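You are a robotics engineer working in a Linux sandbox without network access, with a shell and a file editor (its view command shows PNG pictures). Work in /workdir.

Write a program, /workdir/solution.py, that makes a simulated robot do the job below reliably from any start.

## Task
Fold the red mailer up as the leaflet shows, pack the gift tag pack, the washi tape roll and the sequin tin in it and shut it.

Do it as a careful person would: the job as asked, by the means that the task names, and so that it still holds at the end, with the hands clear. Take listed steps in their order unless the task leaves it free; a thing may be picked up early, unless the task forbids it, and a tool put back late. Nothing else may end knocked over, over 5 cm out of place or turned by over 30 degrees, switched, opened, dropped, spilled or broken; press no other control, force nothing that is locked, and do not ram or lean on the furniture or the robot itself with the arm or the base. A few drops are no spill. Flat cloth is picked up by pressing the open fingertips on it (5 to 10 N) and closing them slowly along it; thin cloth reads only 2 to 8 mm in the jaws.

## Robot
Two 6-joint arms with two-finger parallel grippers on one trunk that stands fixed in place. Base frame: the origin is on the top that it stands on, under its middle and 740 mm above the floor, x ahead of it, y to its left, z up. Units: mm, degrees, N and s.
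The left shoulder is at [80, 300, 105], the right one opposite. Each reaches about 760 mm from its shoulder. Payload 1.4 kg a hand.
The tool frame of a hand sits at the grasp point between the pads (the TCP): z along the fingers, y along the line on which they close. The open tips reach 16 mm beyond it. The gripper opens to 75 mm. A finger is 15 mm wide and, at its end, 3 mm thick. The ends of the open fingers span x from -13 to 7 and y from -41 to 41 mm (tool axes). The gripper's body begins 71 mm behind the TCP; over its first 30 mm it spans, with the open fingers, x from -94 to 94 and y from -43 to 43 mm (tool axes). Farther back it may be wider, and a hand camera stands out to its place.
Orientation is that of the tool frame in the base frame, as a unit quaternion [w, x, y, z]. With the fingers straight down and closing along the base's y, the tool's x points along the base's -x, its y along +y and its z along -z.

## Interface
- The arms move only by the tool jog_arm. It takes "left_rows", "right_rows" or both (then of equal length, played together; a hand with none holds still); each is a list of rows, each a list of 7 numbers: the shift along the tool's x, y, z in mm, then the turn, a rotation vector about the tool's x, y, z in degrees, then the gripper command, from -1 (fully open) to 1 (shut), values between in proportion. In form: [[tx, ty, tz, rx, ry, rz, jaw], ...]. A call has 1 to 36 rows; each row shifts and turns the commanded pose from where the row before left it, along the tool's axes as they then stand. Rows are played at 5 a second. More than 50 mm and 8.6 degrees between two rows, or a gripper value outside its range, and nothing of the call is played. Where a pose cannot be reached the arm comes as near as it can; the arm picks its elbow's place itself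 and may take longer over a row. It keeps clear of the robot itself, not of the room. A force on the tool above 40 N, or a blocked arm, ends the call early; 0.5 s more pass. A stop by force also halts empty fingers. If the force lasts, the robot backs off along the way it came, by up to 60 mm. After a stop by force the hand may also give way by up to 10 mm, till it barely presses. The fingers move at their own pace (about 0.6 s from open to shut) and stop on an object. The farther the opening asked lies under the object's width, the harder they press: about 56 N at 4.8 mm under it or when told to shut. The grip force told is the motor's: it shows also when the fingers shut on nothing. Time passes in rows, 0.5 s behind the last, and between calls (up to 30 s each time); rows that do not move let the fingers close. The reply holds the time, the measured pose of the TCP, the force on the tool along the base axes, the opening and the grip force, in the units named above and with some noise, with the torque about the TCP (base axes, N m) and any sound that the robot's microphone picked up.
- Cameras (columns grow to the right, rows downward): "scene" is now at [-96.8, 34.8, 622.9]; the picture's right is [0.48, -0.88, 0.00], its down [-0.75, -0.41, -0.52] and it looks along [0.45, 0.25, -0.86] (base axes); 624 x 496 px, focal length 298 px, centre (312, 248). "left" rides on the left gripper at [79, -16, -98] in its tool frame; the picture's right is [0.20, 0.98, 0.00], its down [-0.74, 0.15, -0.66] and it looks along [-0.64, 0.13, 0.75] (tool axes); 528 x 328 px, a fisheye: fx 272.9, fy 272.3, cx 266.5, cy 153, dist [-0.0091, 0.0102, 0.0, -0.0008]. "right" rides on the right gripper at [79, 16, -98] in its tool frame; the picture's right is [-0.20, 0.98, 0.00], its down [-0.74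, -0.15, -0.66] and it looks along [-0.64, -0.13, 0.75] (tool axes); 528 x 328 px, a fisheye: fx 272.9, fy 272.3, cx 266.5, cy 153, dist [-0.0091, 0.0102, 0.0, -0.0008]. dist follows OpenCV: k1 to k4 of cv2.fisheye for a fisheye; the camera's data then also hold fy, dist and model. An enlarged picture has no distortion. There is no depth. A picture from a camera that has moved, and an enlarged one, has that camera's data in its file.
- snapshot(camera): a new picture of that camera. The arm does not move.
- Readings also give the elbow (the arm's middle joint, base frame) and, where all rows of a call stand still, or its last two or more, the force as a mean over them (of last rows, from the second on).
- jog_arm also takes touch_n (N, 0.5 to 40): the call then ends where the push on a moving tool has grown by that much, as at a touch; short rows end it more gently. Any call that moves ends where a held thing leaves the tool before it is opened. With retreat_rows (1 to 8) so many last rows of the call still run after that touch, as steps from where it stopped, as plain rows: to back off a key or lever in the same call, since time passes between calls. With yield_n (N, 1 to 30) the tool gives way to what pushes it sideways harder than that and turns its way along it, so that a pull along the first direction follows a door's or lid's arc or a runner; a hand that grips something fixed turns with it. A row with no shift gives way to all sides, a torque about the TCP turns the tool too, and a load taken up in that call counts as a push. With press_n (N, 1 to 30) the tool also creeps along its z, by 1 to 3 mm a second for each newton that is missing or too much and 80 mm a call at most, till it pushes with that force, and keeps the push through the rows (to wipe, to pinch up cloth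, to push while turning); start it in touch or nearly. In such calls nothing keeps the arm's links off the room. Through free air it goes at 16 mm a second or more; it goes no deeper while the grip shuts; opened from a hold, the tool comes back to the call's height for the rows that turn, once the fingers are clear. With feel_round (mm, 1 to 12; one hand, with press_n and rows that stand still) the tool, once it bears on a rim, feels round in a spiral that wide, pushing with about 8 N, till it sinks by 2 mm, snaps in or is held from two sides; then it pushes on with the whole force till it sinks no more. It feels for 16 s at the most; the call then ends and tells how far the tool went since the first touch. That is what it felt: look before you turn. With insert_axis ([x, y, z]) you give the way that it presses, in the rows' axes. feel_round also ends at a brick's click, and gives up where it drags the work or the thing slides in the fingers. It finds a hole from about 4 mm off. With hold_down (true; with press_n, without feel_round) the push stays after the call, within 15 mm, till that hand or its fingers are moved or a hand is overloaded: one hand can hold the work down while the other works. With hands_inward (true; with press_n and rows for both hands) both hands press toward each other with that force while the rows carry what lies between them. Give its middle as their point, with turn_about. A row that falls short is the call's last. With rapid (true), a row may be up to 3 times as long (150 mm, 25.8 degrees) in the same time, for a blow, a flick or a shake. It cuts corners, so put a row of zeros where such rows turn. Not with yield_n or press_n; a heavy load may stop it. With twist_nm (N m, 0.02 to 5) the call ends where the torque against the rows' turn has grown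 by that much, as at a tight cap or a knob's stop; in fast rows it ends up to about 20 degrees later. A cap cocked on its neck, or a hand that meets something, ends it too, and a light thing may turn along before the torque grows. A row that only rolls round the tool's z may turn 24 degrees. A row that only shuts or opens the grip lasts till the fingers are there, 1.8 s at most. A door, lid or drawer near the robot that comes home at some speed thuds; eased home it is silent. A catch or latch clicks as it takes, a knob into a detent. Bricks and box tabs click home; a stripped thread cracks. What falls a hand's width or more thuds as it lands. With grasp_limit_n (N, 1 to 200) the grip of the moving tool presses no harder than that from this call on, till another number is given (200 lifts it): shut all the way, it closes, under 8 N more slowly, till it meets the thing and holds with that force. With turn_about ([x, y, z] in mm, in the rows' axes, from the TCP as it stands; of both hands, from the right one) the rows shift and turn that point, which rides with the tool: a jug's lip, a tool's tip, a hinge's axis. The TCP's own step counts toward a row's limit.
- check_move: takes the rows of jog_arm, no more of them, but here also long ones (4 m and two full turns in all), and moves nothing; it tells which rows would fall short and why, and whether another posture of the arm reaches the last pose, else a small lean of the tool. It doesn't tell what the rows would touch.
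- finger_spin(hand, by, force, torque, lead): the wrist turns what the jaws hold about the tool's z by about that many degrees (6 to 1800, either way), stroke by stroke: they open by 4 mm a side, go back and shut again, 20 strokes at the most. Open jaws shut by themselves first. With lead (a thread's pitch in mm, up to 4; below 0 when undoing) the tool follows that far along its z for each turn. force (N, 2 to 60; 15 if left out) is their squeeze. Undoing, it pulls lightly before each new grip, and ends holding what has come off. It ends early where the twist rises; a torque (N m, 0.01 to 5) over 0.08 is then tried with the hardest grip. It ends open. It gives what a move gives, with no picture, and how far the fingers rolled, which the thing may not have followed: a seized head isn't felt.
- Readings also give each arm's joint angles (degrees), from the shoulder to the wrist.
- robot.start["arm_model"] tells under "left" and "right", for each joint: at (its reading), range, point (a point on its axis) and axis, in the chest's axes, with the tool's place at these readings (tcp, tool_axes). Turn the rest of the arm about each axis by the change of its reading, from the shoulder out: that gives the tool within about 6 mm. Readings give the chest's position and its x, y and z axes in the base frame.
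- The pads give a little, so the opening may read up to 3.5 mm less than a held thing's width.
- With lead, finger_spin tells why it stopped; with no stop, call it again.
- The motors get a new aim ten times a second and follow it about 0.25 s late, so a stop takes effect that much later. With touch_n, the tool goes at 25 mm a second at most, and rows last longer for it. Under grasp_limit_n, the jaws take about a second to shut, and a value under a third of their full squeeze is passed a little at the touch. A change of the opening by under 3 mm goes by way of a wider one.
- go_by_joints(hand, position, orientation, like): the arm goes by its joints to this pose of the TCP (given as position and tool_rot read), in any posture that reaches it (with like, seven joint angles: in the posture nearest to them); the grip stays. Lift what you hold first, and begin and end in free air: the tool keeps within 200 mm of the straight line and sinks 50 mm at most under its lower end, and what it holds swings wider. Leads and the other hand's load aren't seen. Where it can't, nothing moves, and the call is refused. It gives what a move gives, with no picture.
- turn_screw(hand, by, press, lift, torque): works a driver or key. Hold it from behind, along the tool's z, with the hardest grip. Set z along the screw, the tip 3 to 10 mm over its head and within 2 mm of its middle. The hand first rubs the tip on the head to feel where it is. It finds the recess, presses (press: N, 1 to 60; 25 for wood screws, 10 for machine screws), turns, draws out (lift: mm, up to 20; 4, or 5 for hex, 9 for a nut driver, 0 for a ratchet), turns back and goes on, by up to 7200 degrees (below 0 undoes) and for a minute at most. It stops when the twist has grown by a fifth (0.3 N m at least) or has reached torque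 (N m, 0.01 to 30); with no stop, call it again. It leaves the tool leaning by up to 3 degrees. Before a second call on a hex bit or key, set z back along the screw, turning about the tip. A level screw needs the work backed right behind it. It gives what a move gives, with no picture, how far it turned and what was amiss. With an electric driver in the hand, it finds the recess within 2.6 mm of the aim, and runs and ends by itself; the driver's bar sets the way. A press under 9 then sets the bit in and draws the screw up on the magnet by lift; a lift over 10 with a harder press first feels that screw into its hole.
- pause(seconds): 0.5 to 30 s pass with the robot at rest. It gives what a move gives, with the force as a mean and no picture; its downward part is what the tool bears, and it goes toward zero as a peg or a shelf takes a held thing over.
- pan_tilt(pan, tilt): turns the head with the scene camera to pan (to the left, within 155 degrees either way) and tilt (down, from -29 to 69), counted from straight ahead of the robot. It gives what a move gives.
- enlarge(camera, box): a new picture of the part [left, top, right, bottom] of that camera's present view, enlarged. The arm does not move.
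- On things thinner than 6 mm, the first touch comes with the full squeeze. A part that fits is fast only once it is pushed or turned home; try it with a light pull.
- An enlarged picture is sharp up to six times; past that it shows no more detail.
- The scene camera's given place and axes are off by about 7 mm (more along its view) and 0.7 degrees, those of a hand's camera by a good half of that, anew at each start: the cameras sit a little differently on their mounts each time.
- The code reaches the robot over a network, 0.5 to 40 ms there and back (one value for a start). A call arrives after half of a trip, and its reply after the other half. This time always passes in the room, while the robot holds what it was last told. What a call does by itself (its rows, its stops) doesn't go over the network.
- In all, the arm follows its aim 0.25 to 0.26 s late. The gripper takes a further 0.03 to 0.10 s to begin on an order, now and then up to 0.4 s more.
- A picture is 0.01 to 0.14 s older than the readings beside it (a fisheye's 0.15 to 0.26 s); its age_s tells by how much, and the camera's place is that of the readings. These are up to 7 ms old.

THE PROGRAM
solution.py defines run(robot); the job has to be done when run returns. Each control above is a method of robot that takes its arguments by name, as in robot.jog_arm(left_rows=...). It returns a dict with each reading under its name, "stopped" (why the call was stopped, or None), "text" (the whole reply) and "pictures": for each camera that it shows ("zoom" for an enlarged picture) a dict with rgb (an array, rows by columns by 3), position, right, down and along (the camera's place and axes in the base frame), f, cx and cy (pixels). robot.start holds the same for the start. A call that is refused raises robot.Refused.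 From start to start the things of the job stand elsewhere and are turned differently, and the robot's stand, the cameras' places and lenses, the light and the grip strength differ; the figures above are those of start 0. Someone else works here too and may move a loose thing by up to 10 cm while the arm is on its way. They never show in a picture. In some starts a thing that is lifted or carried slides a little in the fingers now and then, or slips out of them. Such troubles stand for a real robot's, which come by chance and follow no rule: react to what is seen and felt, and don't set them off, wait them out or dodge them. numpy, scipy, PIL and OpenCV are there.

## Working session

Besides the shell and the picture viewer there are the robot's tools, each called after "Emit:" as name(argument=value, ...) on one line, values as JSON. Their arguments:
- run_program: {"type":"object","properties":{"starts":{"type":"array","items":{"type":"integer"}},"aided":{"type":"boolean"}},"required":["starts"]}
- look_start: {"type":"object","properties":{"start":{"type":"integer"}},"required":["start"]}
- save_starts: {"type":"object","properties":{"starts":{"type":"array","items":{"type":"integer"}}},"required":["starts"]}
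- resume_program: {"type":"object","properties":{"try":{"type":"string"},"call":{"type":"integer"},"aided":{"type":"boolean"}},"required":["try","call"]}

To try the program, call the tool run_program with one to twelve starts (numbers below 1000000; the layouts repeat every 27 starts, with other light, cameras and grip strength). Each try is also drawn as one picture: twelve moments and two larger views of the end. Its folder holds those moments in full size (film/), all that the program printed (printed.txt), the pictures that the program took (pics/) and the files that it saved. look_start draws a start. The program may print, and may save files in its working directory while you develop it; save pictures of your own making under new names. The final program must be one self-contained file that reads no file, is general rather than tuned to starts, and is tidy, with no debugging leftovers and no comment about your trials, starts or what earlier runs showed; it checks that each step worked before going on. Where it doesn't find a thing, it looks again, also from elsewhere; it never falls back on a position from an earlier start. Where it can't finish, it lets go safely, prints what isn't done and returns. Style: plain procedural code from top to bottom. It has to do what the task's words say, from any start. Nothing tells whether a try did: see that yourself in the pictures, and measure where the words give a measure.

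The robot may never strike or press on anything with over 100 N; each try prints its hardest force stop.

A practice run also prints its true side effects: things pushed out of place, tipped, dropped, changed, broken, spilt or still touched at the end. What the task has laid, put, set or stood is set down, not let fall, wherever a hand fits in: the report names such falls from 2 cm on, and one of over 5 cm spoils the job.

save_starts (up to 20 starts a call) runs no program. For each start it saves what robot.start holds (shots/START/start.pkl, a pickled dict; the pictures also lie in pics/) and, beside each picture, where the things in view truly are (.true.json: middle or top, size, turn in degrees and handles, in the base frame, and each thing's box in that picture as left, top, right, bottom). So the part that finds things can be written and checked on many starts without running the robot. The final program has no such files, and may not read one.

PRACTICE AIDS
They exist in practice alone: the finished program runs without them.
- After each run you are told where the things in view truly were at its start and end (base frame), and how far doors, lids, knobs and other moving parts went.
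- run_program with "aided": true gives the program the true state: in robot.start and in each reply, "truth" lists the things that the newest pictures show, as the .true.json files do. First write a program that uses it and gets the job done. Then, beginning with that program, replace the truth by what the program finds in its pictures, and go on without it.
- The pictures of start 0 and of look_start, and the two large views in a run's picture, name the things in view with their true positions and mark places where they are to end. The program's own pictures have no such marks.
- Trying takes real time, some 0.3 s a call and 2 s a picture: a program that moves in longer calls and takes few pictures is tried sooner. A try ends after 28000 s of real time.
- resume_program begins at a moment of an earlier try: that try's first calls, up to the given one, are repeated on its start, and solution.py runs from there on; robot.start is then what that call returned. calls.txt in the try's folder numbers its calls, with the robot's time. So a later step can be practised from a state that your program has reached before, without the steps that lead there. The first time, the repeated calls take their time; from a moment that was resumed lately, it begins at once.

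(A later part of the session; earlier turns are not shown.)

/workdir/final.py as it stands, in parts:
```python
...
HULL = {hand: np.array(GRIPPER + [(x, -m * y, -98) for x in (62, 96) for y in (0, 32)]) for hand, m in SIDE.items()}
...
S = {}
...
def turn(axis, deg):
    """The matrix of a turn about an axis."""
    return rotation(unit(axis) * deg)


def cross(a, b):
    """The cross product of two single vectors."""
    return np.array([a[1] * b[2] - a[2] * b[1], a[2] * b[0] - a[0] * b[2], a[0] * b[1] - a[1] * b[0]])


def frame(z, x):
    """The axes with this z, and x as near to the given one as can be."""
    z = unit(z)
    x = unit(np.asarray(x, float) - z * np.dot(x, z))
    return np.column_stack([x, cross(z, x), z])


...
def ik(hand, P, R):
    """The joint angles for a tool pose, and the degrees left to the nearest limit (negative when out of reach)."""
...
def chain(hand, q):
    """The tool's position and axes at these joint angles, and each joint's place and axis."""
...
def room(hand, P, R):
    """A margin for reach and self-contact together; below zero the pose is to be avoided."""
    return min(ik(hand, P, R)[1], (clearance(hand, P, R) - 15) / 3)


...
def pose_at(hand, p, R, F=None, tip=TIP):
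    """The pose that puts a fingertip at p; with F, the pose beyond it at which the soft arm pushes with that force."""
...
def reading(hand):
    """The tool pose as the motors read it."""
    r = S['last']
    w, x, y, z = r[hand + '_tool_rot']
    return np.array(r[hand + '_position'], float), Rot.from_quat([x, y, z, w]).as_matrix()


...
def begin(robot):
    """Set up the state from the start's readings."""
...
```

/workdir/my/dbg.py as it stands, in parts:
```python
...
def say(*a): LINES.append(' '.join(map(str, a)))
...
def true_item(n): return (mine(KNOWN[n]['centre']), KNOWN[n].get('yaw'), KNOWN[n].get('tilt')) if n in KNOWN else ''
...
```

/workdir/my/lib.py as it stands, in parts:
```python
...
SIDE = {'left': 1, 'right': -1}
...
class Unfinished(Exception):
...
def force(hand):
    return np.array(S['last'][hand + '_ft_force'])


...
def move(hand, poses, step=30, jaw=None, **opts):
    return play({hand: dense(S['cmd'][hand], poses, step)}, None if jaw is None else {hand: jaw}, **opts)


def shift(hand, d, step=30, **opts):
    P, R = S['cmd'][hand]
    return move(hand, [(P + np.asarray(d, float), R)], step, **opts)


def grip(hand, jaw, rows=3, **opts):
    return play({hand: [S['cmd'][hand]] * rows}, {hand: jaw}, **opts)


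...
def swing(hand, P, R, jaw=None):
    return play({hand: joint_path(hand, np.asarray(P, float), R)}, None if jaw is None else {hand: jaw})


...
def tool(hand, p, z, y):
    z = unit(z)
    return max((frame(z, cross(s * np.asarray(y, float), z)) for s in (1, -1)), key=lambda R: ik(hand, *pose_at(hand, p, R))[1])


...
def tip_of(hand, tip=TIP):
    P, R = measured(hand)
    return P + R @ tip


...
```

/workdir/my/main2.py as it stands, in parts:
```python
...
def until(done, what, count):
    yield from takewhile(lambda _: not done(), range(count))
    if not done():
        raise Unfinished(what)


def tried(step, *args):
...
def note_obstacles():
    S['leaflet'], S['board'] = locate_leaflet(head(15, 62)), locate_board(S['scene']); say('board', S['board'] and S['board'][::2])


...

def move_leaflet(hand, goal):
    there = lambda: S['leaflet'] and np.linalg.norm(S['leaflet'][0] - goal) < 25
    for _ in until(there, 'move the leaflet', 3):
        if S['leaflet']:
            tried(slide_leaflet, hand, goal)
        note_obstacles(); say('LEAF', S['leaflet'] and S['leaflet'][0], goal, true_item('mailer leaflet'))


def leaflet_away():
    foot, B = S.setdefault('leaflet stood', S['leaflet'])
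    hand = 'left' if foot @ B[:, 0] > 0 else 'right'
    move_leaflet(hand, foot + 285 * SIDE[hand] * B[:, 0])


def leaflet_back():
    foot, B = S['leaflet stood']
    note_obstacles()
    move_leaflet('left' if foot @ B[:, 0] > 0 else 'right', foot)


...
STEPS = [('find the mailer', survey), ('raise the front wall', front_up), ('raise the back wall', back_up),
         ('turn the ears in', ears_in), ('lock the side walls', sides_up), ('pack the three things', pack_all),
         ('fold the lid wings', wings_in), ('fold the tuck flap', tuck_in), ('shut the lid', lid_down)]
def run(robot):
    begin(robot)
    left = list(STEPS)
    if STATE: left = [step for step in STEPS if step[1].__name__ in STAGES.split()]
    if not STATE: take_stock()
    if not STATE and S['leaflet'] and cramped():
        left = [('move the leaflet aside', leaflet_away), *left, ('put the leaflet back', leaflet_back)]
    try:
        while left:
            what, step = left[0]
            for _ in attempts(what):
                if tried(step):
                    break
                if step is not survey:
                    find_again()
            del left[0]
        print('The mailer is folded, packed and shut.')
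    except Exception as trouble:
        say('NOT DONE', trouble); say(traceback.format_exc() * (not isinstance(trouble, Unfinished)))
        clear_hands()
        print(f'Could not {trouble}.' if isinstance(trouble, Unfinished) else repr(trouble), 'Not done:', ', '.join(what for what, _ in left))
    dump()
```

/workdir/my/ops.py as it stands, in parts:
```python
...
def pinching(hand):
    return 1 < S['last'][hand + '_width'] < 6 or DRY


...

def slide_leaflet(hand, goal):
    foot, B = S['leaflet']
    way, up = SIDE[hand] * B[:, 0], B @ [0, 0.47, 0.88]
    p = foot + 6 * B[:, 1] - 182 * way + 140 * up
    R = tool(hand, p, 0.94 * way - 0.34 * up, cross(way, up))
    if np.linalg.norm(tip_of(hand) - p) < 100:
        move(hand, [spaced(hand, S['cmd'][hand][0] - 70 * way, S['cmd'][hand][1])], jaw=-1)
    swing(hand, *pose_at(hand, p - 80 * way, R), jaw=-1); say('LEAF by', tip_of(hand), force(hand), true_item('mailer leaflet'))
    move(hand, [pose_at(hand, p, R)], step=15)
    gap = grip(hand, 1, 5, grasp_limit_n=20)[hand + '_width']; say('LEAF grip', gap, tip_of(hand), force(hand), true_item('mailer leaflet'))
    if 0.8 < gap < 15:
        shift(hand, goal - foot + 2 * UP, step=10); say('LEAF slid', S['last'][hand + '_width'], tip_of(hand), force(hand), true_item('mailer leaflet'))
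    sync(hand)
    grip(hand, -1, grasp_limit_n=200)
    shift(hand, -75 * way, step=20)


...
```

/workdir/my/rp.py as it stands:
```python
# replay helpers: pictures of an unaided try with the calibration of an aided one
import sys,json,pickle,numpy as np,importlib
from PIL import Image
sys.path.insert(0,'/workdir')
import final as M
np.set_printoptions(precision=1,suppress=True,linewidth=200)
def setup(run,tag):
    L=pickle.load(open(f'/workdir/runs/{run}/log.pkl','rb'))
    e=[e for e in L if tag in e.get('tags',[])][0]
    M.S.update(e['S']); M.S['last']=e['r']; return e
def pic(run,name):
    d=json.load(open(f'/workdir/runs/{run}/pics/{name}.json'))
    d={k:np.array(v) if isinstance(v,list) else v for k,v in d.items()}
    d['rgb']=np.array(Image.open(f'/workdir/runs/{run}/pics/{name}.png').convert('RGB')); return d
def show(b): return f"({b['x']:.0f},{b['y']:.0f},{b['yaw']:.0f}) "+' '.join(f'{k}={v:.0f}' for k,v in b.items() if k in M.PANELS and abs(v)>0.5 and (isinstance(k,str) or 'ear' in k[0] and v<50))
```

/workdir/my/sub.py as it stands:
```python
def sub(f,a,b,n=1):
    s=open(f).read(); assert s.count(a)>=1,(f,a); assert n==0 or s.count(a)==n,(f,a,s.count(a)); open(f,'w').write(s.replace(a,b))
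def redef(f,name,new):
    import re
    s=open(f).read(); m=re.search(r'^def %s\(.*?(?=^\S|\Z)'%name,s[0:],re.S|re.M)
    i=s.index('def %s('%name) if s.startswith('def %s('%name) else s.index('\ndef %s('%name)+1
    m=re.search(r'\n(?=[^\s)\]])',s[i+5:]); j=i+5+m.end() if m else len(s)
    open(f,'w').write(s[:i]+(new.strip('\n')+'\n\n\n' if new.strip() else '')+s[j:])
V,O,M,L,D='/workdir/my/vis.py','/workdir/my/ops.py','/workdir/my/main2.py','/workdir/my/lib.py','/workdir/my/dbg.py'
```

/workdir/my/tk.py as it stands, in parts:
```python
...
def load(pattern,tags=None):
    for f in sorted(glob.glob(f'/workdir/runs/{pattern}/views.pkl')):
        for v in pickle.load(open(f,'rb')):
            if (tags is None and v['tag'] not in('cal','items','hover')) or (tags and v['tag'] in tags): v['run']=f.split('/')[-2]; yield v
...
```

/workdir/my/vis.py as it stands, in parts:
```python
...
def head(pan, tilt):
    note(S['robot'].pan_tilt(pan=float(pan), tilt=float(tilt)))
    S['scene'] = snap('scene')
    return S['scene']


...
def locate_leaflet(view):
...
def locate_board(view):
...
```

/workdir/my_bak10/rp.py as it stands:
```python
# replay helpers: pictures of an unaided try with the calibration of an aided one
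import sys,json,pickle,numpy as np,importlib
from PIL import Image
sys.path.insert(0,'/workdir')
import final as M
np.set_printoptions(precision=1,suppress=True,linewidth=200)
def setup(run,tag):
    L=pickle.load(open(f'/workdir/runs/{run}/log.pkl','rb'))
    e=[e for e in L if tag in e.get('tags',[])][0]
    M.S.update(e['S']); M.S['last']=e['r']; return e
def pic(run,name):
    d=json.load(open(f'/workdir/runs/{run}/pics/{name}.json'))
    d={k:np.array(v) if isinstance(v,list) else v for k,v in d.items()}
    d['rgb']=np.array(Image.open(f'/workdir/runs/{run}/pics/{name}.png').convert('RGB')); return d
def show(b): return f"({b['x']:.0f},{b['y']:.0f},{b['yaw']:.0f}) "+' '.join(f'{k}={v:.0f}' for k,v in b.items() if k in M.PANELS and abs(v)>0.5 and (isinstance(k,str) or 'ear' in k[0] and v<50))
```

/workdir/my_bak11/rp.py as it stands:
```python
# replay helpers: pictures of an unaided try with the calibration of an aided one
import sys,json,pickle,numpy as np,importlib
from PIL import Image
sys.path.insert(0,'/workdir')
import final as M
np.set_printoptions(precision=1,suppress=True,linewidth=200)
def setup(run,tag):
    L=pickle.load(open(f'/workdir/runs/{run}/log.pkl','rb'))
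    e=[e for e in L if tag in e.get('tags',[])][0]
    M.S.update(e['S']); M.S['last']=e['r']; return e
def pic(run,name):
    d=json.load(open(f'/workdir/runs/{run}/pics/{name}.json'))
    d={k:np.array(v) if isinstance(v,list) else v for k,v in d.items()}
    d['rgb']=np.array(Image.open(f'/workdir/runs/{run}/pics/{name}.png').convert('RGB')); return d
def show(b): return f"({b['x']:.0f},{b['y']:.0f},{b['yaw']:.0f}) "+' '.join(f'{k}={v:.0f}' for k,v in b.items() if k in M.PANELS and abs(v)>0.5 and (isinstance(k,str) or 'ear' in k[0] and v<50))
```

View /workdir/runs/095_start66/film.png

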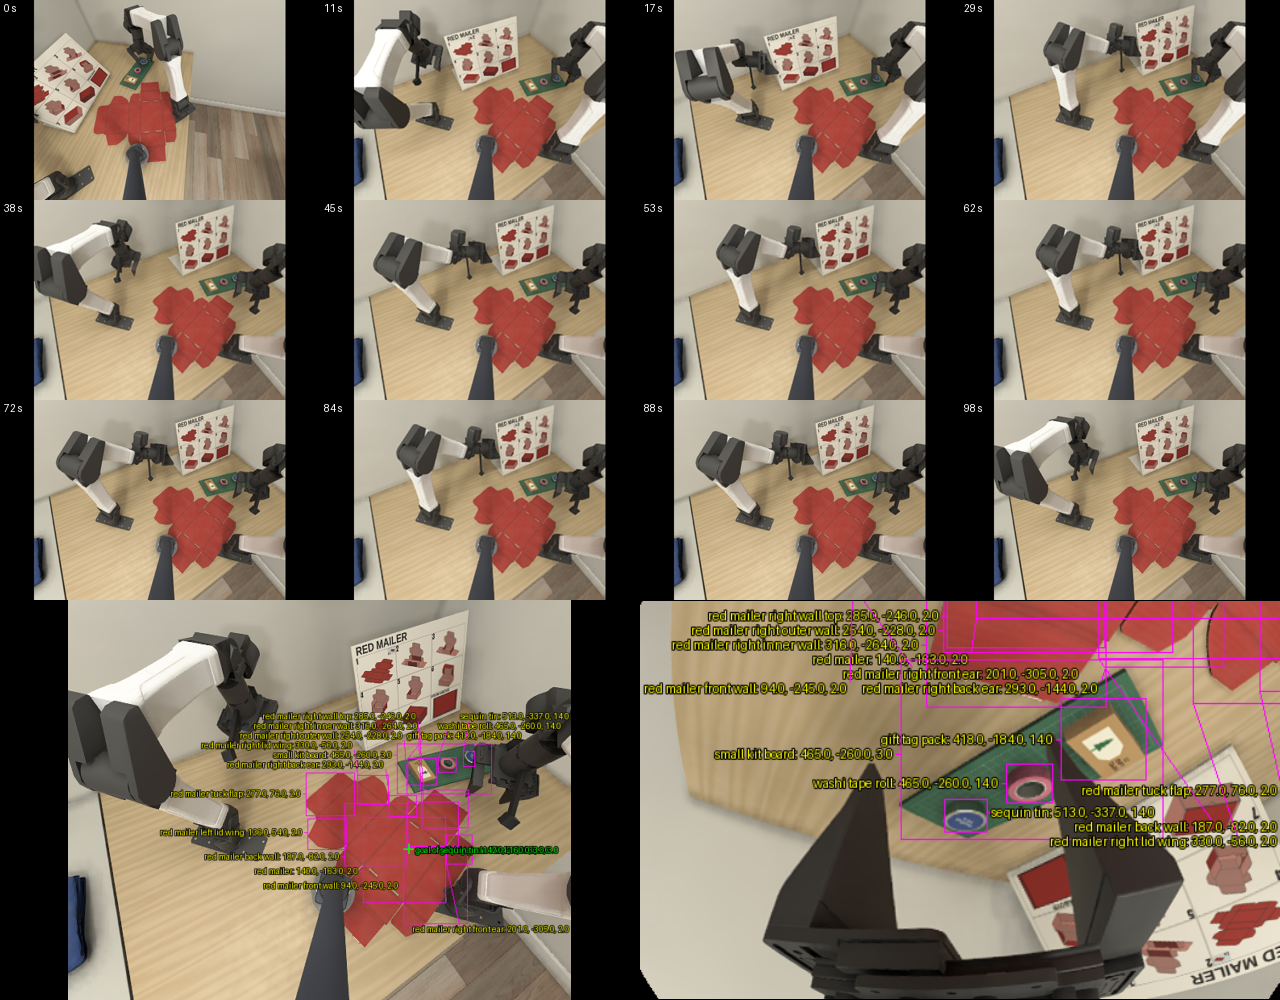

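```bash
cd /workdir && cat > /tmp/g.py <<'E'
import sys; sys.path.insert(0,'/workdir/my')
from rp import *
st=pickle.load(open('/workdir/shots/12/start.pkl','rb'))
class Rb: start=st
M.begin(Rb)
B=M.turn(M.UP,-48); foot=np.array([418,59,0.]); up=B@[0,.47,.88]; w=B[:,0]; n=B@[0,-.88,.47]
def jv(P,R):
    q=M.ik('left',P,R)[0]; J=np.array(M.chain('left',q)[2]); return ((J-foot)@B[:,1])[3:5].max()
for run in ('095_start12','095_start39','095_start66'):
    L=pickle.load(open(f'/workdir/runs/{run}/log.pkl','rb'))
    print(run,[round(jv(*(M.S.update(last=e['r']) or M.reading('left')))) for e in L[:8]])
res=[]
for s in (40,60,80,100,140):
  for a in (20,30,40,50,60):
      z=np.cos(np.radians(a))*w-np.sin(np.radians(a))*up
      R=M.frame(z,M.cross(-n,z))
      p=foot+B@[-192,6,0]+s*up
      poses=[M.pose_at('left',p+d*w,R) for d in (-65,-30,0,100,200,285)]
      ease=[M.room('left',*q) for q in poses]
      pts=(poses[2][0]+M.HULL['left']@R.T-foot); body=pts[M.HULL['left'][:,2]<-60]
      inside=np.minimum(body@w+210,300-body@up)
      print(s,a,np.round(ease),'jv',np.round([jv(*q) for q in poses[:4]]),'in',round(inside.max()),M.HULL['left'][M.HULL['left'][:,2]<-60][inside.argmax()],'low',round(pts[:,2].min()))
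E
python3 /tmp/g.py; python3 - <<'E'
from PIL import Image
import glob
fs=sorted(glob.glob('/workdir/runs/095_start12/film/*'))[:3]+sorted(glob.glob('/workdir/runs/095_start39/film/*'))[1:4]
im=Image.new('RGB',(1872,992))
for i,f in enumerate(fs): im.paste(Image.open(f).convert('RGB').resize((624,496)),(i%3*624,i//3*496))
im.save('/tmp/pm.png')
E
```

```text
095_start12 [46, 50, 173, 173, 173, 173, 173, 173]
095_start39 [46, 48, 148, 121, 118, 119, 119, 119]
095_start66 [46, 48, 158, 111, 109, 106, 107, 108]
40 20 [ 1.  5. 10. 20. 37. 50.] jv [102.  73.  73.  73.] in -32 [-95 -45 -72] low -11
40 30 [ 5.  8. 13. 31. 46. 51.] jv [104.  85.  85.  85.] in -10 [-95 -45 -72] low 11
40 40 [10. 12. 16. 40. 46. 50.] jv [108.  95.  95.  95.] in 12 [-95  45 -72] low 32
40 50 [13. 16. 20. 43. 48. 51.] jv [115. 104. 103. 103.] in 34 [-95   0 -72] low 32
40 60 [17. 20. 25. 44. 43. 27.] jv [121. 114. 109. 109.] in 56 [-95   0 -72] low 33
60 20 [ 5.  8. 13. 23. 39. 53.] jv [112.  82.  82.  82.] in -32 [-95 -45 -72] low 6
60 30 [ 9. 11. 15. 35. 45. 50.] jv [114.  94.  94.  94.] in -10 [-95   0 -72] low 28
60 40 [13. 15. 19. 39. 45. 49.] jv [119. 105. 105. 105.] in 12 [-95   0 -72] low 50
60 50 [16. 18. 22. 43. 48. 47.] jv [125. 115. 113. 113.] in 34 [-95  45 -72] low 50
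60 60 [20. 23. 27. 38. 38. 20.] jv [131. 124. 119. 118.] in 56 [-95 -45 -72] low 50
80 20 [ 8. 10. 15. 27. 42. 51.] jv [122.  92.  92.  92.] in -32 [-95   0 -72] low 24
80 30 [12. 14. 18. 35. 44. 49.] jv [124. 104. 104. 104.] in -10 [-95 -45 -72] low 46
80 40 [15. 17. 21. 39. 45. 49.] jv [129. 114. 114. 114.] in 12 [-95  45 -72] low 67
80 50 [19. 21. 25. 43. 47. 41.] jv [135. 126. 122. 122.] in 34 [-95   0 -72] low 68
80 60 [16. 21. 25. 33. 33.  9.] jv [141. 135. 130. 128.] in 56 [-95 -45 -72] low 68
100 20 [11. 13. 18. 31. 44. 50.] jv [131. 101. 101. 101.] in -32 [-95  45 -72] low 42
100 30 [14. 16. 20. 34. 43. 48.] jv [134. 113. 113. 113.] in -10 [-95  45 -72] low 64
100 40 [17. 20. 23. 38. 44. 48.] jv [140. 125. 123. 123.] in 12 [-95  45 -72] low 85
100 50 [14. 22. 28. 42. 47. 35.] jv [146. 136. 131. 131.] in 34 [-95   0 -72] low 85
100 60 [ 11.  16.  20.  28.  27. -14.] jv [152. 145. 140. 137.] in 56 [-95 -45 -72] low 85
140 20 [ 8. 16. 17. 30. 42. 48.] jv [150. 120. 120. 120.] in -32 [-95 -45 -72] low 77
140 30 [ 9. 22. 25. 33. 41. 47.] jv [154. 134. 132. 132.] in -10 [-95   0 -72] low 99
140 40 [ 7. 17. 26. 37. 43. 46.] jv [160. 147. 142. 142.] in 12 [-95 -45 -72] low 120
140 50 [ 5. 12. 17. 32. 36. 18.] jv [166. 157. 150. 150.] in 31 [-95 -45 -72] low 120
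140 60 [  2.   6.   9.  17.  14. -34.] jv [172. 166. 161. 156.] in 36 [-95 -45 -72] low 121
```

View /tmp/pm.png

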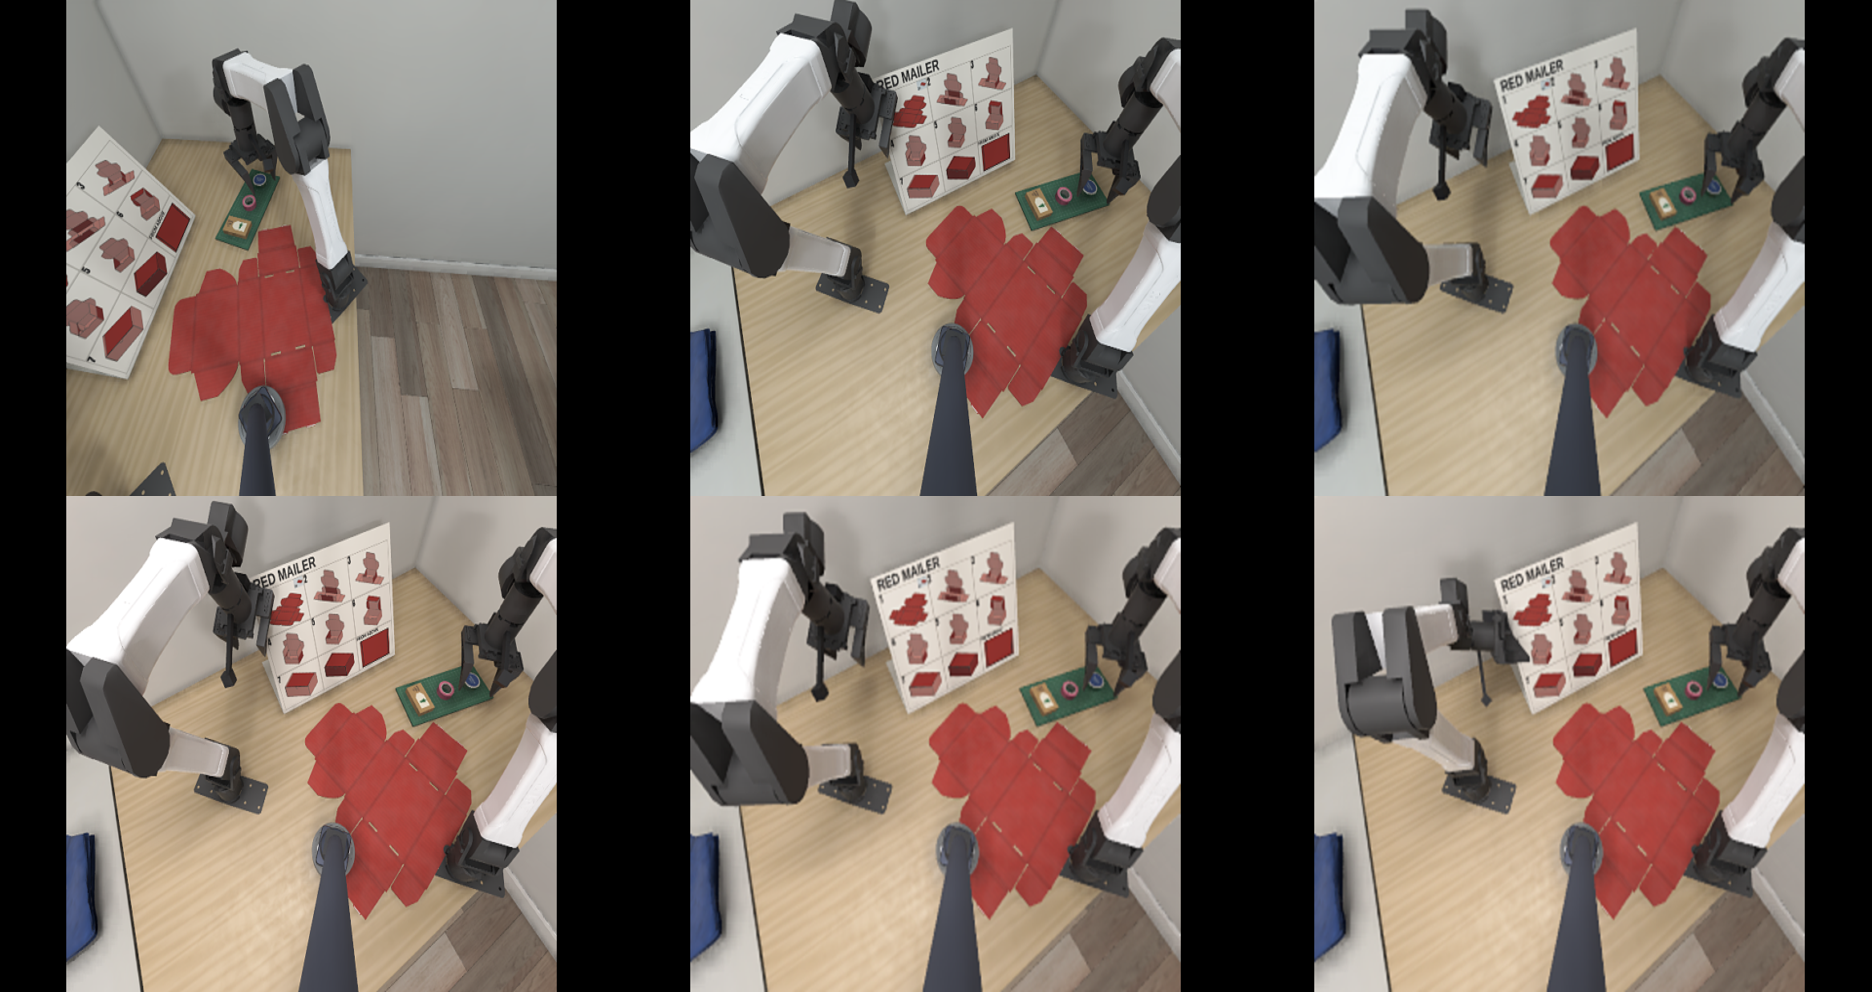

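```bash
cd /workdir && cat > /tmp/e.py <<'E'
exec(open('/workdir/my/sub.py').read())
redef(O,'slide_leaflet','''
def slide_leaflet(hand, goal, depth):
    foot, B = S['leaflet']
    way, up = SIDE[hand] * B[:, 0], B @ [0, 0.47, 0.88]
    p = foot + 6 * B[:, 1] + (depth - 210) * way + 80 * up
    R = tool(hand, p, 0.9 * way - 0.44 * up, cross(way, up))
    if np.linalg.norm(tip_of(hand) - p) < 160:
        shift(hand, np.clip((tip_of(hand) - p) @ way + depth + 45, 0, 60) * -way, jaw=-1)
    swing(hand, *pose_at(hand, p - (depth + 35) * way, R), jaw=-1); say('LEAF by', tip_of(hand), force(hand), true_item('mailer leaflet'))
    move(hand, [pose_at(hand, p, R)], step=15)
    grip(hand, 1, 5, grasp_limit_n=20); say('LEAF grip', S['last'][hand + '_width'], tip_of(hand), force(hand), true_item('mailer leaflet'))
    if pinching(hand):
        shift(hand, goal - foot, step=10); say('LEAF slid', S['last'][hand + '_width'], tip_of(hand), force(hand), true_item('mailer leaflet'))
    grip(hand, -1, grasp_limit_n=200)
    shift(hand, -(depth + 35) * way, step=20)
''')
redef(M,'leaflet_away','')
redef(M,'leaflet_back','')
redef(M,'move_leaflet','''
def move_leaflet(sense):
    note_obstacles()
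    foot, B = S['leaflet']
    hand = 'left' if foot @ B[:, 0] > 0 else 'right'
    goal = foot + sense * S.setdefault('leaflet shift', 285 * SIDE[hand] * B[:, 0])
    for attempt in until(lambda: np.linalg.norm(S['leaflet'][0] - goal) < 32, 'move the leaflet', 3):
        tried(slide_leaflet, hand, goal, 32 + 14 * attempt)
        note_obstacles(); say('LEAF', S['leaflet'][0], goal, true_item('mailer leaflet'))
''')
sub(M,"S['leaflet'], S['board'] = locate_leaflet(head(15, 62)), locate_board(S['scene']);","S['leaflet'] = locate_leaflet(head(15, 62)) or S.get('leaflet')\n    S['board'] = locate_board(S['scene']);")
sub(M,"left = [('move the leaflet aside', leaflet_away), *left, ('put the leaflet back', leaflet_back)]","left = [('move the leaflet aside', lambda: move_leaflet(1)), *left, ('put the leaflet back', lambda: move_leaflet(-1))]")
E
python3 /tmp/e.py; cat > /tmp/stages.py <<'E'
def halt(): raise Unfinished('go on (test)')
STEPS[3:] = [('halt', halt)]
E
./b.sh my/lib.py my/vis.py my/dbg.py my/ops.py my/main2.py /tmp/stages.py; python3 my/undef.py
```

```text
undefined run STAGES
```

Emit:
run_program(starts=[12,39,66,116], aided=true)

```text
start 12: the program ran to its end; ended at 429 s after 220 calls; force stops 0; side effects: none; picture: runs/096_start12/film.png
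truly, at the start (base frame, mm): red mailer middle [140.0, -163.0, 2.0], turned -30.0 degrees; gift tag pack middle [418.0, -184.0, 14.0], turned 35.0 degrees; red mailer inside top [142.0, -160.0, 3.0], turned -30.0 degrees; washi tape roll middle [465.0, -260.0, 14.0], turned 32.0 degrees; sequin tin middle [513.0, -337.0, 14.0], turned 32.0 degrees; small kit board middle [465.0, -260.0, 3.0], turned 32.0 degrees; red mailer right inner wall middle [316.0, -264.0, 2.0], turned to 0.0 degrees (shut 90.0, open 0.0); red mailer right wall top middle [285.0, -246.0, 2.0], turned to 0.0 degrees (shut 90.0, open 0.0); red mailer right outer wall middle [254.0, -228.0, 2.0], turned to 0.0 degrees (shut 90.0, open 0.0); red mailer right back ear middle [293.0, -144.0, 2.0], turned to 0.0 degrees (shut 90.0, open 0.0); red mailer right front ear middle [201.0, -305.0, 2.0], turned to -0.0 degrees (shut 90.0, open 0.0); mailer leaflet middle [490.0, 124.0, 133.0], turned -48.0 degrees; red mailer right lid wing middle [330.0, -56.0, 2.0], turned to 0.0 degrees (shut 90.0, open 0.0); red mailer tuck flap middle [277.0, 76.0, 2.0], turned to -0.0 degrees (shut 90.0, open 0.0); red mailer back wall middle [187.0, -82.0, 2.0], turned to -0.0 degrees (shut 90.0, open 0.0); red mailer front wall middle [94.0, -245.0, 2.0], turned to 0.0 degrees (shut 90.0, open 0.0)
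truly, at the end (base frame, mm): red mailer middle [181.0, 18.0, 2.0], turned -46.0 degrees; gift tag pack middle [419.0, -183.0, 14.0], turned 34.0 degrees; red mailer inside top [184.0, 20.0, 3.0], turned -46.0 degrees; washi tape roll middle [466.0, -260.0, 14.0], turned 31.0 degrees; sequin tin middle [513.0, -337.0, 14.0], turned 31.0 degrees; red mailer left lid wing middle [239.0, 227.0, 2.0], turned to 0.2 degrees (shut 90.0, open 0.0); red mailer tuck flap middle [380.0, 208.0, 2.0], turned to 0.0 degrees (shut 90.0, open 0.0); red mailer lid middle [315.0, 147.0, 2.0], turned to 0.1 degrees (shut 90.0, open 0.0); red mailer right inner wall middle [320.0, -128.0, 2.0], turned to 0.1 degrees (shut 90.0, open 0.0); small kit board middle [466.0, -260.0, 3.0], turned 31.0 degrees; red mailer left back ear middle [163.0, 170.0, 2.0], turned to 0.1 degrees (shut 90.0, open 0.0); red mailer right front ear middle [199.0, -135.0, 6.0], turned to 0.1 degrees (shut 90.0, open 0.0); red mailer right wall top middle [296.0, -103.0, 2.0], turned to 0.1 degrees (shut 90.0, open 0.0); red mailer back wall middle [249.0, 83.0, 2.0], turned to -0.1 degrees (shut 90.0, open 0.0); red mailer right outer wall middle [271.0, -77.0, 2.0], turned to 0.0 degrees (shut 90.0, open 0.0); red mailer right lid wing middle [393.0, 67.0, 2.0], turned to 0.3 degrees (shut 90.0, open 0.0)
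truly, parts that move: red mailer right inner wall turns from 90 (shut) to 0 (open) degrees: 0 at the start, 0 to 0.1 on the way, 0.1 at the end; red mailer right wall top turns from 90 (shut) to 0 (open) degrees: 0 at the start, 0 to 0.1 on the way, 0.1 at the end; red mailer right outer wall turns from 90 (shut) to 0 (open) degrees: 0 at the start, 0 to 0.3 on the way, 0 at the end; red mailer right back ear turns from 90 (shut) to 0 (open) degrees: 0 at the start, 0 to 0.2 on the way, 0.2 at the end; red mailer right front ear turns from 90 (shut) to 0 (open) degrees: -0 at the start, -0 to 0.2 on the way, 0.1 at the end; red mailer right lid wing turns from 90 (shut) to 0 (open) degrees: 0 at the start, 0 to 0.4 on the way, 0.3 at the end; red mailer tuck flap turns from 90 (shut) to 0 (open) degrees: -0 at the start, -0 to -0 on the way, 0 at the end; red mailer back wall turns from 90 (shut) to 0 (open) degrees: -0 at the start, -0.8 to -0 on the way, -0.1 at the end
Could not raise the front wall. Not done: raise the front wall, raise the back wall, halt, put the leaflet back

start 39: the program ran to its end; ended at 60 s after 35 calls; force stops 0; side effects: none; picture: runs/096_start39/film.png
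truly, at the start (base frame, mm): red mailer middle [140.0, -163.0, 2.0], turned -30.0 degrees; gift tag pack middle [418.0, -184.0, 14.0], turned 35.0 degrees; red mailer inside top [142.0, -160.0, 3.0], turned -30.0 degrees; washi tape roll middle [465.0, -260.0, 14.0], turned 32.0 degrees; sequin tin middle [513.0, -337.0, 14.0], turned 32.0 degrees; small kit board middle [465.0, -260.0, 3.0], turned 32.0 degrees; red mailer right inner wall middle [316.0, -264.0, 2.0], turned to 0.0 degrees (shut 90.0, open 0.0); red mailer right wall top middle [285.0, -246.0, 2.0], turned to 0.0 degrees (shut 90.0, open 0.0); red mailer right outer wall middle [254.0, -228.0, 2.0], turned to 0.0 degrees (shut 90.0, open 0.0); red mailer right back ear middle [293.0, -144.0, 2.0], turned to 0.0 degrees (shut 90.0, open 0.0); red mailer right front ear middle [201.0, -305.0, 2.0], turned to -0.0 degrees (shut 90.0, open 0.0); mailer leaflet middle [490.0, 124.0, 133.0], turned -48.0 degrees; red mailer right lid wing middle [330.0, -56.0, 2.0], turned to 0.0 degrees (shut 90.0, open 0.0); red mailer tuck flap middle [277.0, 76.0, 2.0], turned to -0.0 degrees (shut 90.0, open 0.0); red mailer back wall middle [187.0, -82.0, 2.0], turned to -0.0 degrees (shut 90.0, open 0.0); red mailer front wall middle [94.0, -245.0, 2.0], turned to 0.0 degrees (shut 90.0, open 0.0)
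truly, at the end (base frame, mm): red mailer middle [140.0, -163.0, 2.0], turned -30.0 degrees; gift tag pack middle [418.0, -184.0, 14.0], turned 35.0 degrees; red mailer inside top [142.0, -160.0, 3.0], turned -30.0 degrees; washi tape roll middle [465.0, -260.0, 14.0], turned 32.0 degrees; sequin tin middle [513.0, -337.0, 14.0], turned 32.0 degrees; red mailer right inner wall middle [316.0, -264.0, 2.0], turned to 0.0 degrees (shut 90.0, open 0.0); red mailer right wall top middle [285.0, -246.0, 2.0], turned to 0.0 degrees (shut 90.0, open 0.0); red mailer right outer wall middle [254.0, -228.0, 2.0], turned to 0.0 degrees (shut 90.0, open 0.0); red mailer right front ear middle [201.0, -305.0, 2.0], turned to -0.0 degrees (shut 90.0, open 0.0); red mailer right back ear middle [293.0, -144.0, 2.0], turned to 0.0 degrees (shut 90.0, open 0.0); small kit board middle [465.0, -260.0, 3.0], turned 32.0 degrees; red mailer front wall middle [94.0, -245.0, 2.0], turned to 0.0 degrees (shut 90.0, open 0.0); red mailer tuck flap middle [277.0, 76.0, 2.0], turned to -0.0 degrees (shut 90.0, open 0.0); red mailer back wall middle [187.0, -82.0, 2.0], turned to -0.0 degrees (shut 90.0, open 0.0); red mailer right lid wing middle [330.0, -56.0, 2.0], turned to 0.0 degrees (shut 90.0, open 0.0); mailer leaflet middle [516.0, 126.0, 133.0], turned -54.0 degrees
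truly, parts that move: red mailer right inner wall turns from 90 (shut) to 0 (open) degrees: 0 at the start, 0 to 0 on the way, 0 at the end; red mailer right wall top turns from 90 (shut) to 0 (open) degrees: 0 at the start, 0 to 0 on the way, 0 at the end; red mailer right outer wall turns from 90 (shut) to 0 (open) degrees: 0 at the start, 0 to 0 on the way, 0 at the end; red mailer right back ear turns from 90 (shut) to 0 (open) degrees: 0 at the start, 0 to 0 on the way, 0 at the end; red mailer right front ear turns from 90 (shut) to 0 (open) degrees: -0 at the start, -0 to -0 on the way, -0 at the end; red mailer right lid wing turns from 90 (shut) to 0 (open) degrees: 0 at the start, 0 to 0 on the way, 0 at the end; red mailer tuck flap turns from 90 (shut) to 0 (open) degrees: -0 at the start, -0 to -0 on the way, -0 at the end; red mailer back wall turns from 90 (shut) to 0 (open) degrees: -0 at the start, -0 to -0 on the way, -0 at the end
Could not move the leaflet. Not done: move the leaflet aside, find the mailer, raise the front wall, raise the back wall, halt, put the leaflet back

start 66: the program ran to its end; ended at 407 s after 288 calls; force stops 0; side effects: none; picture: runs/096_start66/film.png
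truly, at the start (base frame, mm): red mailer middle [140.0, -163.0, 2.0], turned -30.0 degrees; gift tag pack middle [418.0, -184.0, 14.0], turned 35.0 degrees; red mailer inside top [142.0, -160.0, 3.0], turned -30.0 degrees; washi tape roll middle [465.0, -260.0, 14.0], turned 32.0 degrees; sequin tin middle [513.0, -337.0, 14.0], turned 32.0 degrees; small kit board middle [465.0, -260.0, 3.0], turned 32.0 degrees; red mailer right inner wall middle [316.0, -264.0, 2.0], turned to 0.0 degrees (shut 90.0, open 0.0); red mailer right wall top middle [285.0, -246.0, 2.0], turned to 0.0 degrees (shut 90.0, open 0.0); red mailer right outer wall middle [254.0, -228.0, 2.0], turned to 0.0 degrees (shut 90.0, open 0.0); red mailer right back ear middle [293.0, -144.0, 2.0], turned to 0.0 degrees (shut 90.0, open 0.0); red mailer right front ear middle [201.0, -305.0, 2.0], turned to -0.0 degrees (shut 90.0, open 0.0); mailer leaflet middle [490.0, 124.0, 133.0], turned -48.0 degrees; red mailer right lid wing middle [330.0, -56.0, 2.0], turned to 0.0 degrees (shut 90.0, open 0.0); red mailer tuck flap middle [277.0, 76.0, 2.0], turned to -0.0 degrees (shut 90.0, open 0.0); red mailer back wall middle [187.0, -82.0, 2.0], turned to -0.0 degrees (shut 90.0, open 0.0); red mailer front wall middle [94.0, -245.0, 2.0], turned to 0.0 degrees (shut 90.0, open 0.0)
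truly, at the end (base frame, mm): red mailer middle [243.0, -58.0, 2.0], turned -3.0 degrees; gift tag pack middle [423.0, -218.0, 14.0], turned 33.0 degrees; red mailer inside top [244.0, -54.0, 3.0], turned -3.0 degrees; washi tape roll middle [472.0, -313.0, 14.0], turned 32.0 degrees; sequin tin middle [517.0, -372.0, 14.0], turned 31.0 degrees; red mailer tuck flap middle [258.0, 215.0, 11.0], turned to 18.4 degrees (shut 90.0, open 0.0); red mailer lid middle [253.0, 128.0, 2.0], turned to -0.1 degrees (shut 90.0, open 0.0); red mailer left lid wing middle [142.0, 135.0, 2.0], turned to 0.9 degrees (shut 90.0, open 0.0); red mailer front wall middle [239.0, -144.0, 23.0], turned to 40.8 degrees (shut 90.0, open 0.0); red mailer right front ear middle [361.0, -150.0, 22.0], turned to 0.0 degrees (shut 90.0, open 0.0); red mailer right lid wing middle [364.0, 123.0, 2.0], turned to 0.3 degrees (shut 90.0, open 0.0); small kit board middle [470.0, -297.0, 3.0], turned 32.0 degrees; red mailer back wall middle [248.0, 36.0, 2.0], turned to 0.0 degrees (shut 90.0, open 0.0); red mailer left front ear middle [117.0, -134.0, 24.0], turned to 6.6 degrees (shut 90.0, open 0.0); red mailer left back ear middle [126.0, 41.0, 2.0], turned to 1.0 degrees (shut 90.0, open 0.0); red mailer right outer wall middle [374.0, -65.0, 2.0], turned to -0.0 degrees (shut 90.0, open 0.0)
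truly, parts that move: red mailer right inner wall turns from 90 (shut) to 0 (open) degrees: 0 at the start, 0 to 0.1 on the way, 0.1 at the end; red mailer right wall top turns from 90 (shut) to 0 (open) degrees: 0 at the start, 0 to 0.1 on the way, 0 at the end; red mailer right outer wall turns from 90 (shut) to 0 (open) degrees: 0 at the start, 0 to 1.1 on the way, -0 at the end; red mailer right back ear turns from 90 (shut) to 0 (open) degrees: 0 at the start, 0 to 0.3 on the way, 0.3 at the end; red mailer right front ear turns from 90 (shut) to 0 (open) degrees: -0 at the start, -0 to -0 on the way, 0 at the end; red mailer right lid wing turns from 90 (shut) to 0 (open) degrees: 0 at the start, 0 to 0.3 on the way, 0.3 at the end; red mailer tuck flap turns from 90 (shut) to 0 (open) degrees: -0 at the start, -0 to 43 on the way, 18.4 at the end; red mailer back wall turns from 90 (shut) to 0 (open) degrees: -0 at the start, -1.8 to 3.6 on the way, 0 at the end
Could not raise the back wall. Not done: raise the back wall, halt, put the leaflet back

start 116: the program ran to its end; ended at 412 s after 210 calls; force stops 0; side effects: none; picture: runs/096_start116/film.png
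truly, at the start (base frame, mm): red mailer middle [148.0, 90.0, 2.0], turned -77.0 degrees; gift tag pack middle [390.0, -248.0, 14.0], turned -66.0 degrees; red mailer inside top [152.0, 91.0, 3.0], turned -77.0 degrees; washi tape roll middle [306.0, -280.0, 14.0], turned -69.0 degrees; sequin tin middle [222.0, -312.0, 14.0], turned -69.0 degrees; small kit board middle [306.0, -280.0, 3.0], turned -69.0 degrees; red mailer left lid wing middle [306.0, 240.0, 2.0], turned to 0.0 degrees (shut 90.0, open 0.0); red mailer tuck flap middle [417.0, 152.0, 2.0], turned to -0.0 degrees (shut 90.0, open 0.0); red mailer lid middle [330.0, 132.0, 2.0], turned to -0.0 degrees (shut 90.0, open 0.0); red mailer left back ear middle [211.0, 230.0, 2.0], turned to 0.0 degrees (shut 90.0, open 0.0); mailer leaflet middle [568.0, 105.0, 133.0], turned -105.0 degrees; red mailer back wall middle [240.0, 111.0, 2.0], turned to -0.0 degrees (shut 90.0, open 0.0); red mailer right lid wing middle [356.0, 24.0, 2.0], turned to 0.0 degrees (shut 90.0, open 0.0); red mailer right inner wall middle [194.0, -107.0, 2.0], turned to 0.0 degrees (shut 90.0, open 0.0); red mailer left outer wall middle [119.0, 218.0, 2.0], turned to 0.0 degrees (shut 90.0, open 0.0); red mailer left wall top middle [111.0, 253.0, 2.0], turned to 0.0 degrees (shut 90.0, open 0.0)
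truly, at the end (base frame, mm): red mailer middle [270.0, 29.0, 8.0], turned -89.0 degrees; gift tag pack middle [390.0, -249.0, 14.0], turned -67.0 degrees; red mailer inside top [274.0, 29.0, 9.0], turned -89.0 degrees; washi tape roll middle [306.0, -280.0, 14.0], turned -70.0 degrees; sequin tin middle [222.0, -312.0, 14.0], turned -70.0 degrees; small kit board middle [306.0, -280.0, 3.0], turned -70.0 degrees; red mailer left inner wall middle [268.0, 231.0, 8.0], turned to -0.0 degrees (shut 90.0, open 0.0); red mailer left wall top middle [269.0, 196.0, 8.0], turned to -0.0 degrees (shut 90.0, open 0.0); red mailer right inner wall middle [272.0, -173.0, 10.0], turned to 0.7 degrees (shut 90.0, open 0.0); red mailer left outer wall middle [269.0, 160.0, 8.0], turned to 0.0 degrees (shut 90.0, open 0.0); red mailer left lid wing middle [390.0, 141.0, 112.0], turned to 0.9 degrees (shut 90.0, open 0.0); red mailer left back ear middle [348.0, 152.0, 28.0], turned to -10.7 degrees (shut 90.0, open 0.0); red mailer right wall top middle [272.0, -138.0, 9.0], turned to 0.9 degrees (shut 90.0, open 0.0); red mailer left front ear middle [178.0, 146.0, 32.0], turned to -33.1 degrees (shut 90.0, open 0.0); red mailer right outer wall middle [272.0, -102.0, 8.0], turned to 0.6 degrees (shut 90.0, open 0.0); red mailer right front ear middle [192.0, -94.0, 40.0], turned to 0.0 degrees (shut 90.0, open 0.0)
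truly, parts that move: red mailer left lid wing turns from 90 (shut) to 0 (open) degrees: 0 at the start, 0 to 1.1 on the way, 0.9 at the end; red mailer tuck flap turns from 90 (shut) to 0 (open) degrees: -0 at the start, -17.6 to 43 on the way, -2.5 at the end; red mailer lid turns from 90 (shut) to 0 (open) degrees: -0 at the start, -23.9 to 9.7 on the way, -9.6 at the end; red mailer left back ear turns from 90 (shut) to 0 (open) degrees: 0 at the start, -31.8 to 1.2 on the way, -10.7 at the end; red mailer back wall turns from 90 (shut) to 0 (open) degrees: -0 at the start, -0.9 to 148 on the way, 72.4 at the end; red mailer right lid wing turns from 90 (shut) to 0 (open) degrees: 0 at the start, 0 to 0.4 on the way, 0.4 at the end; red mailer right inner wall turns from 90 (shut) to 0 (open) degrees: 0 at the start, -0.2 to 0.7 on the way, 0.7 at the end; red mailer left outer wall turns from 90 (shut) to 0 (open) degrees: 0 at the start, -0.2 to 0.7 on the way, 0 at the end
Could not go on (test). Not done: halt
```

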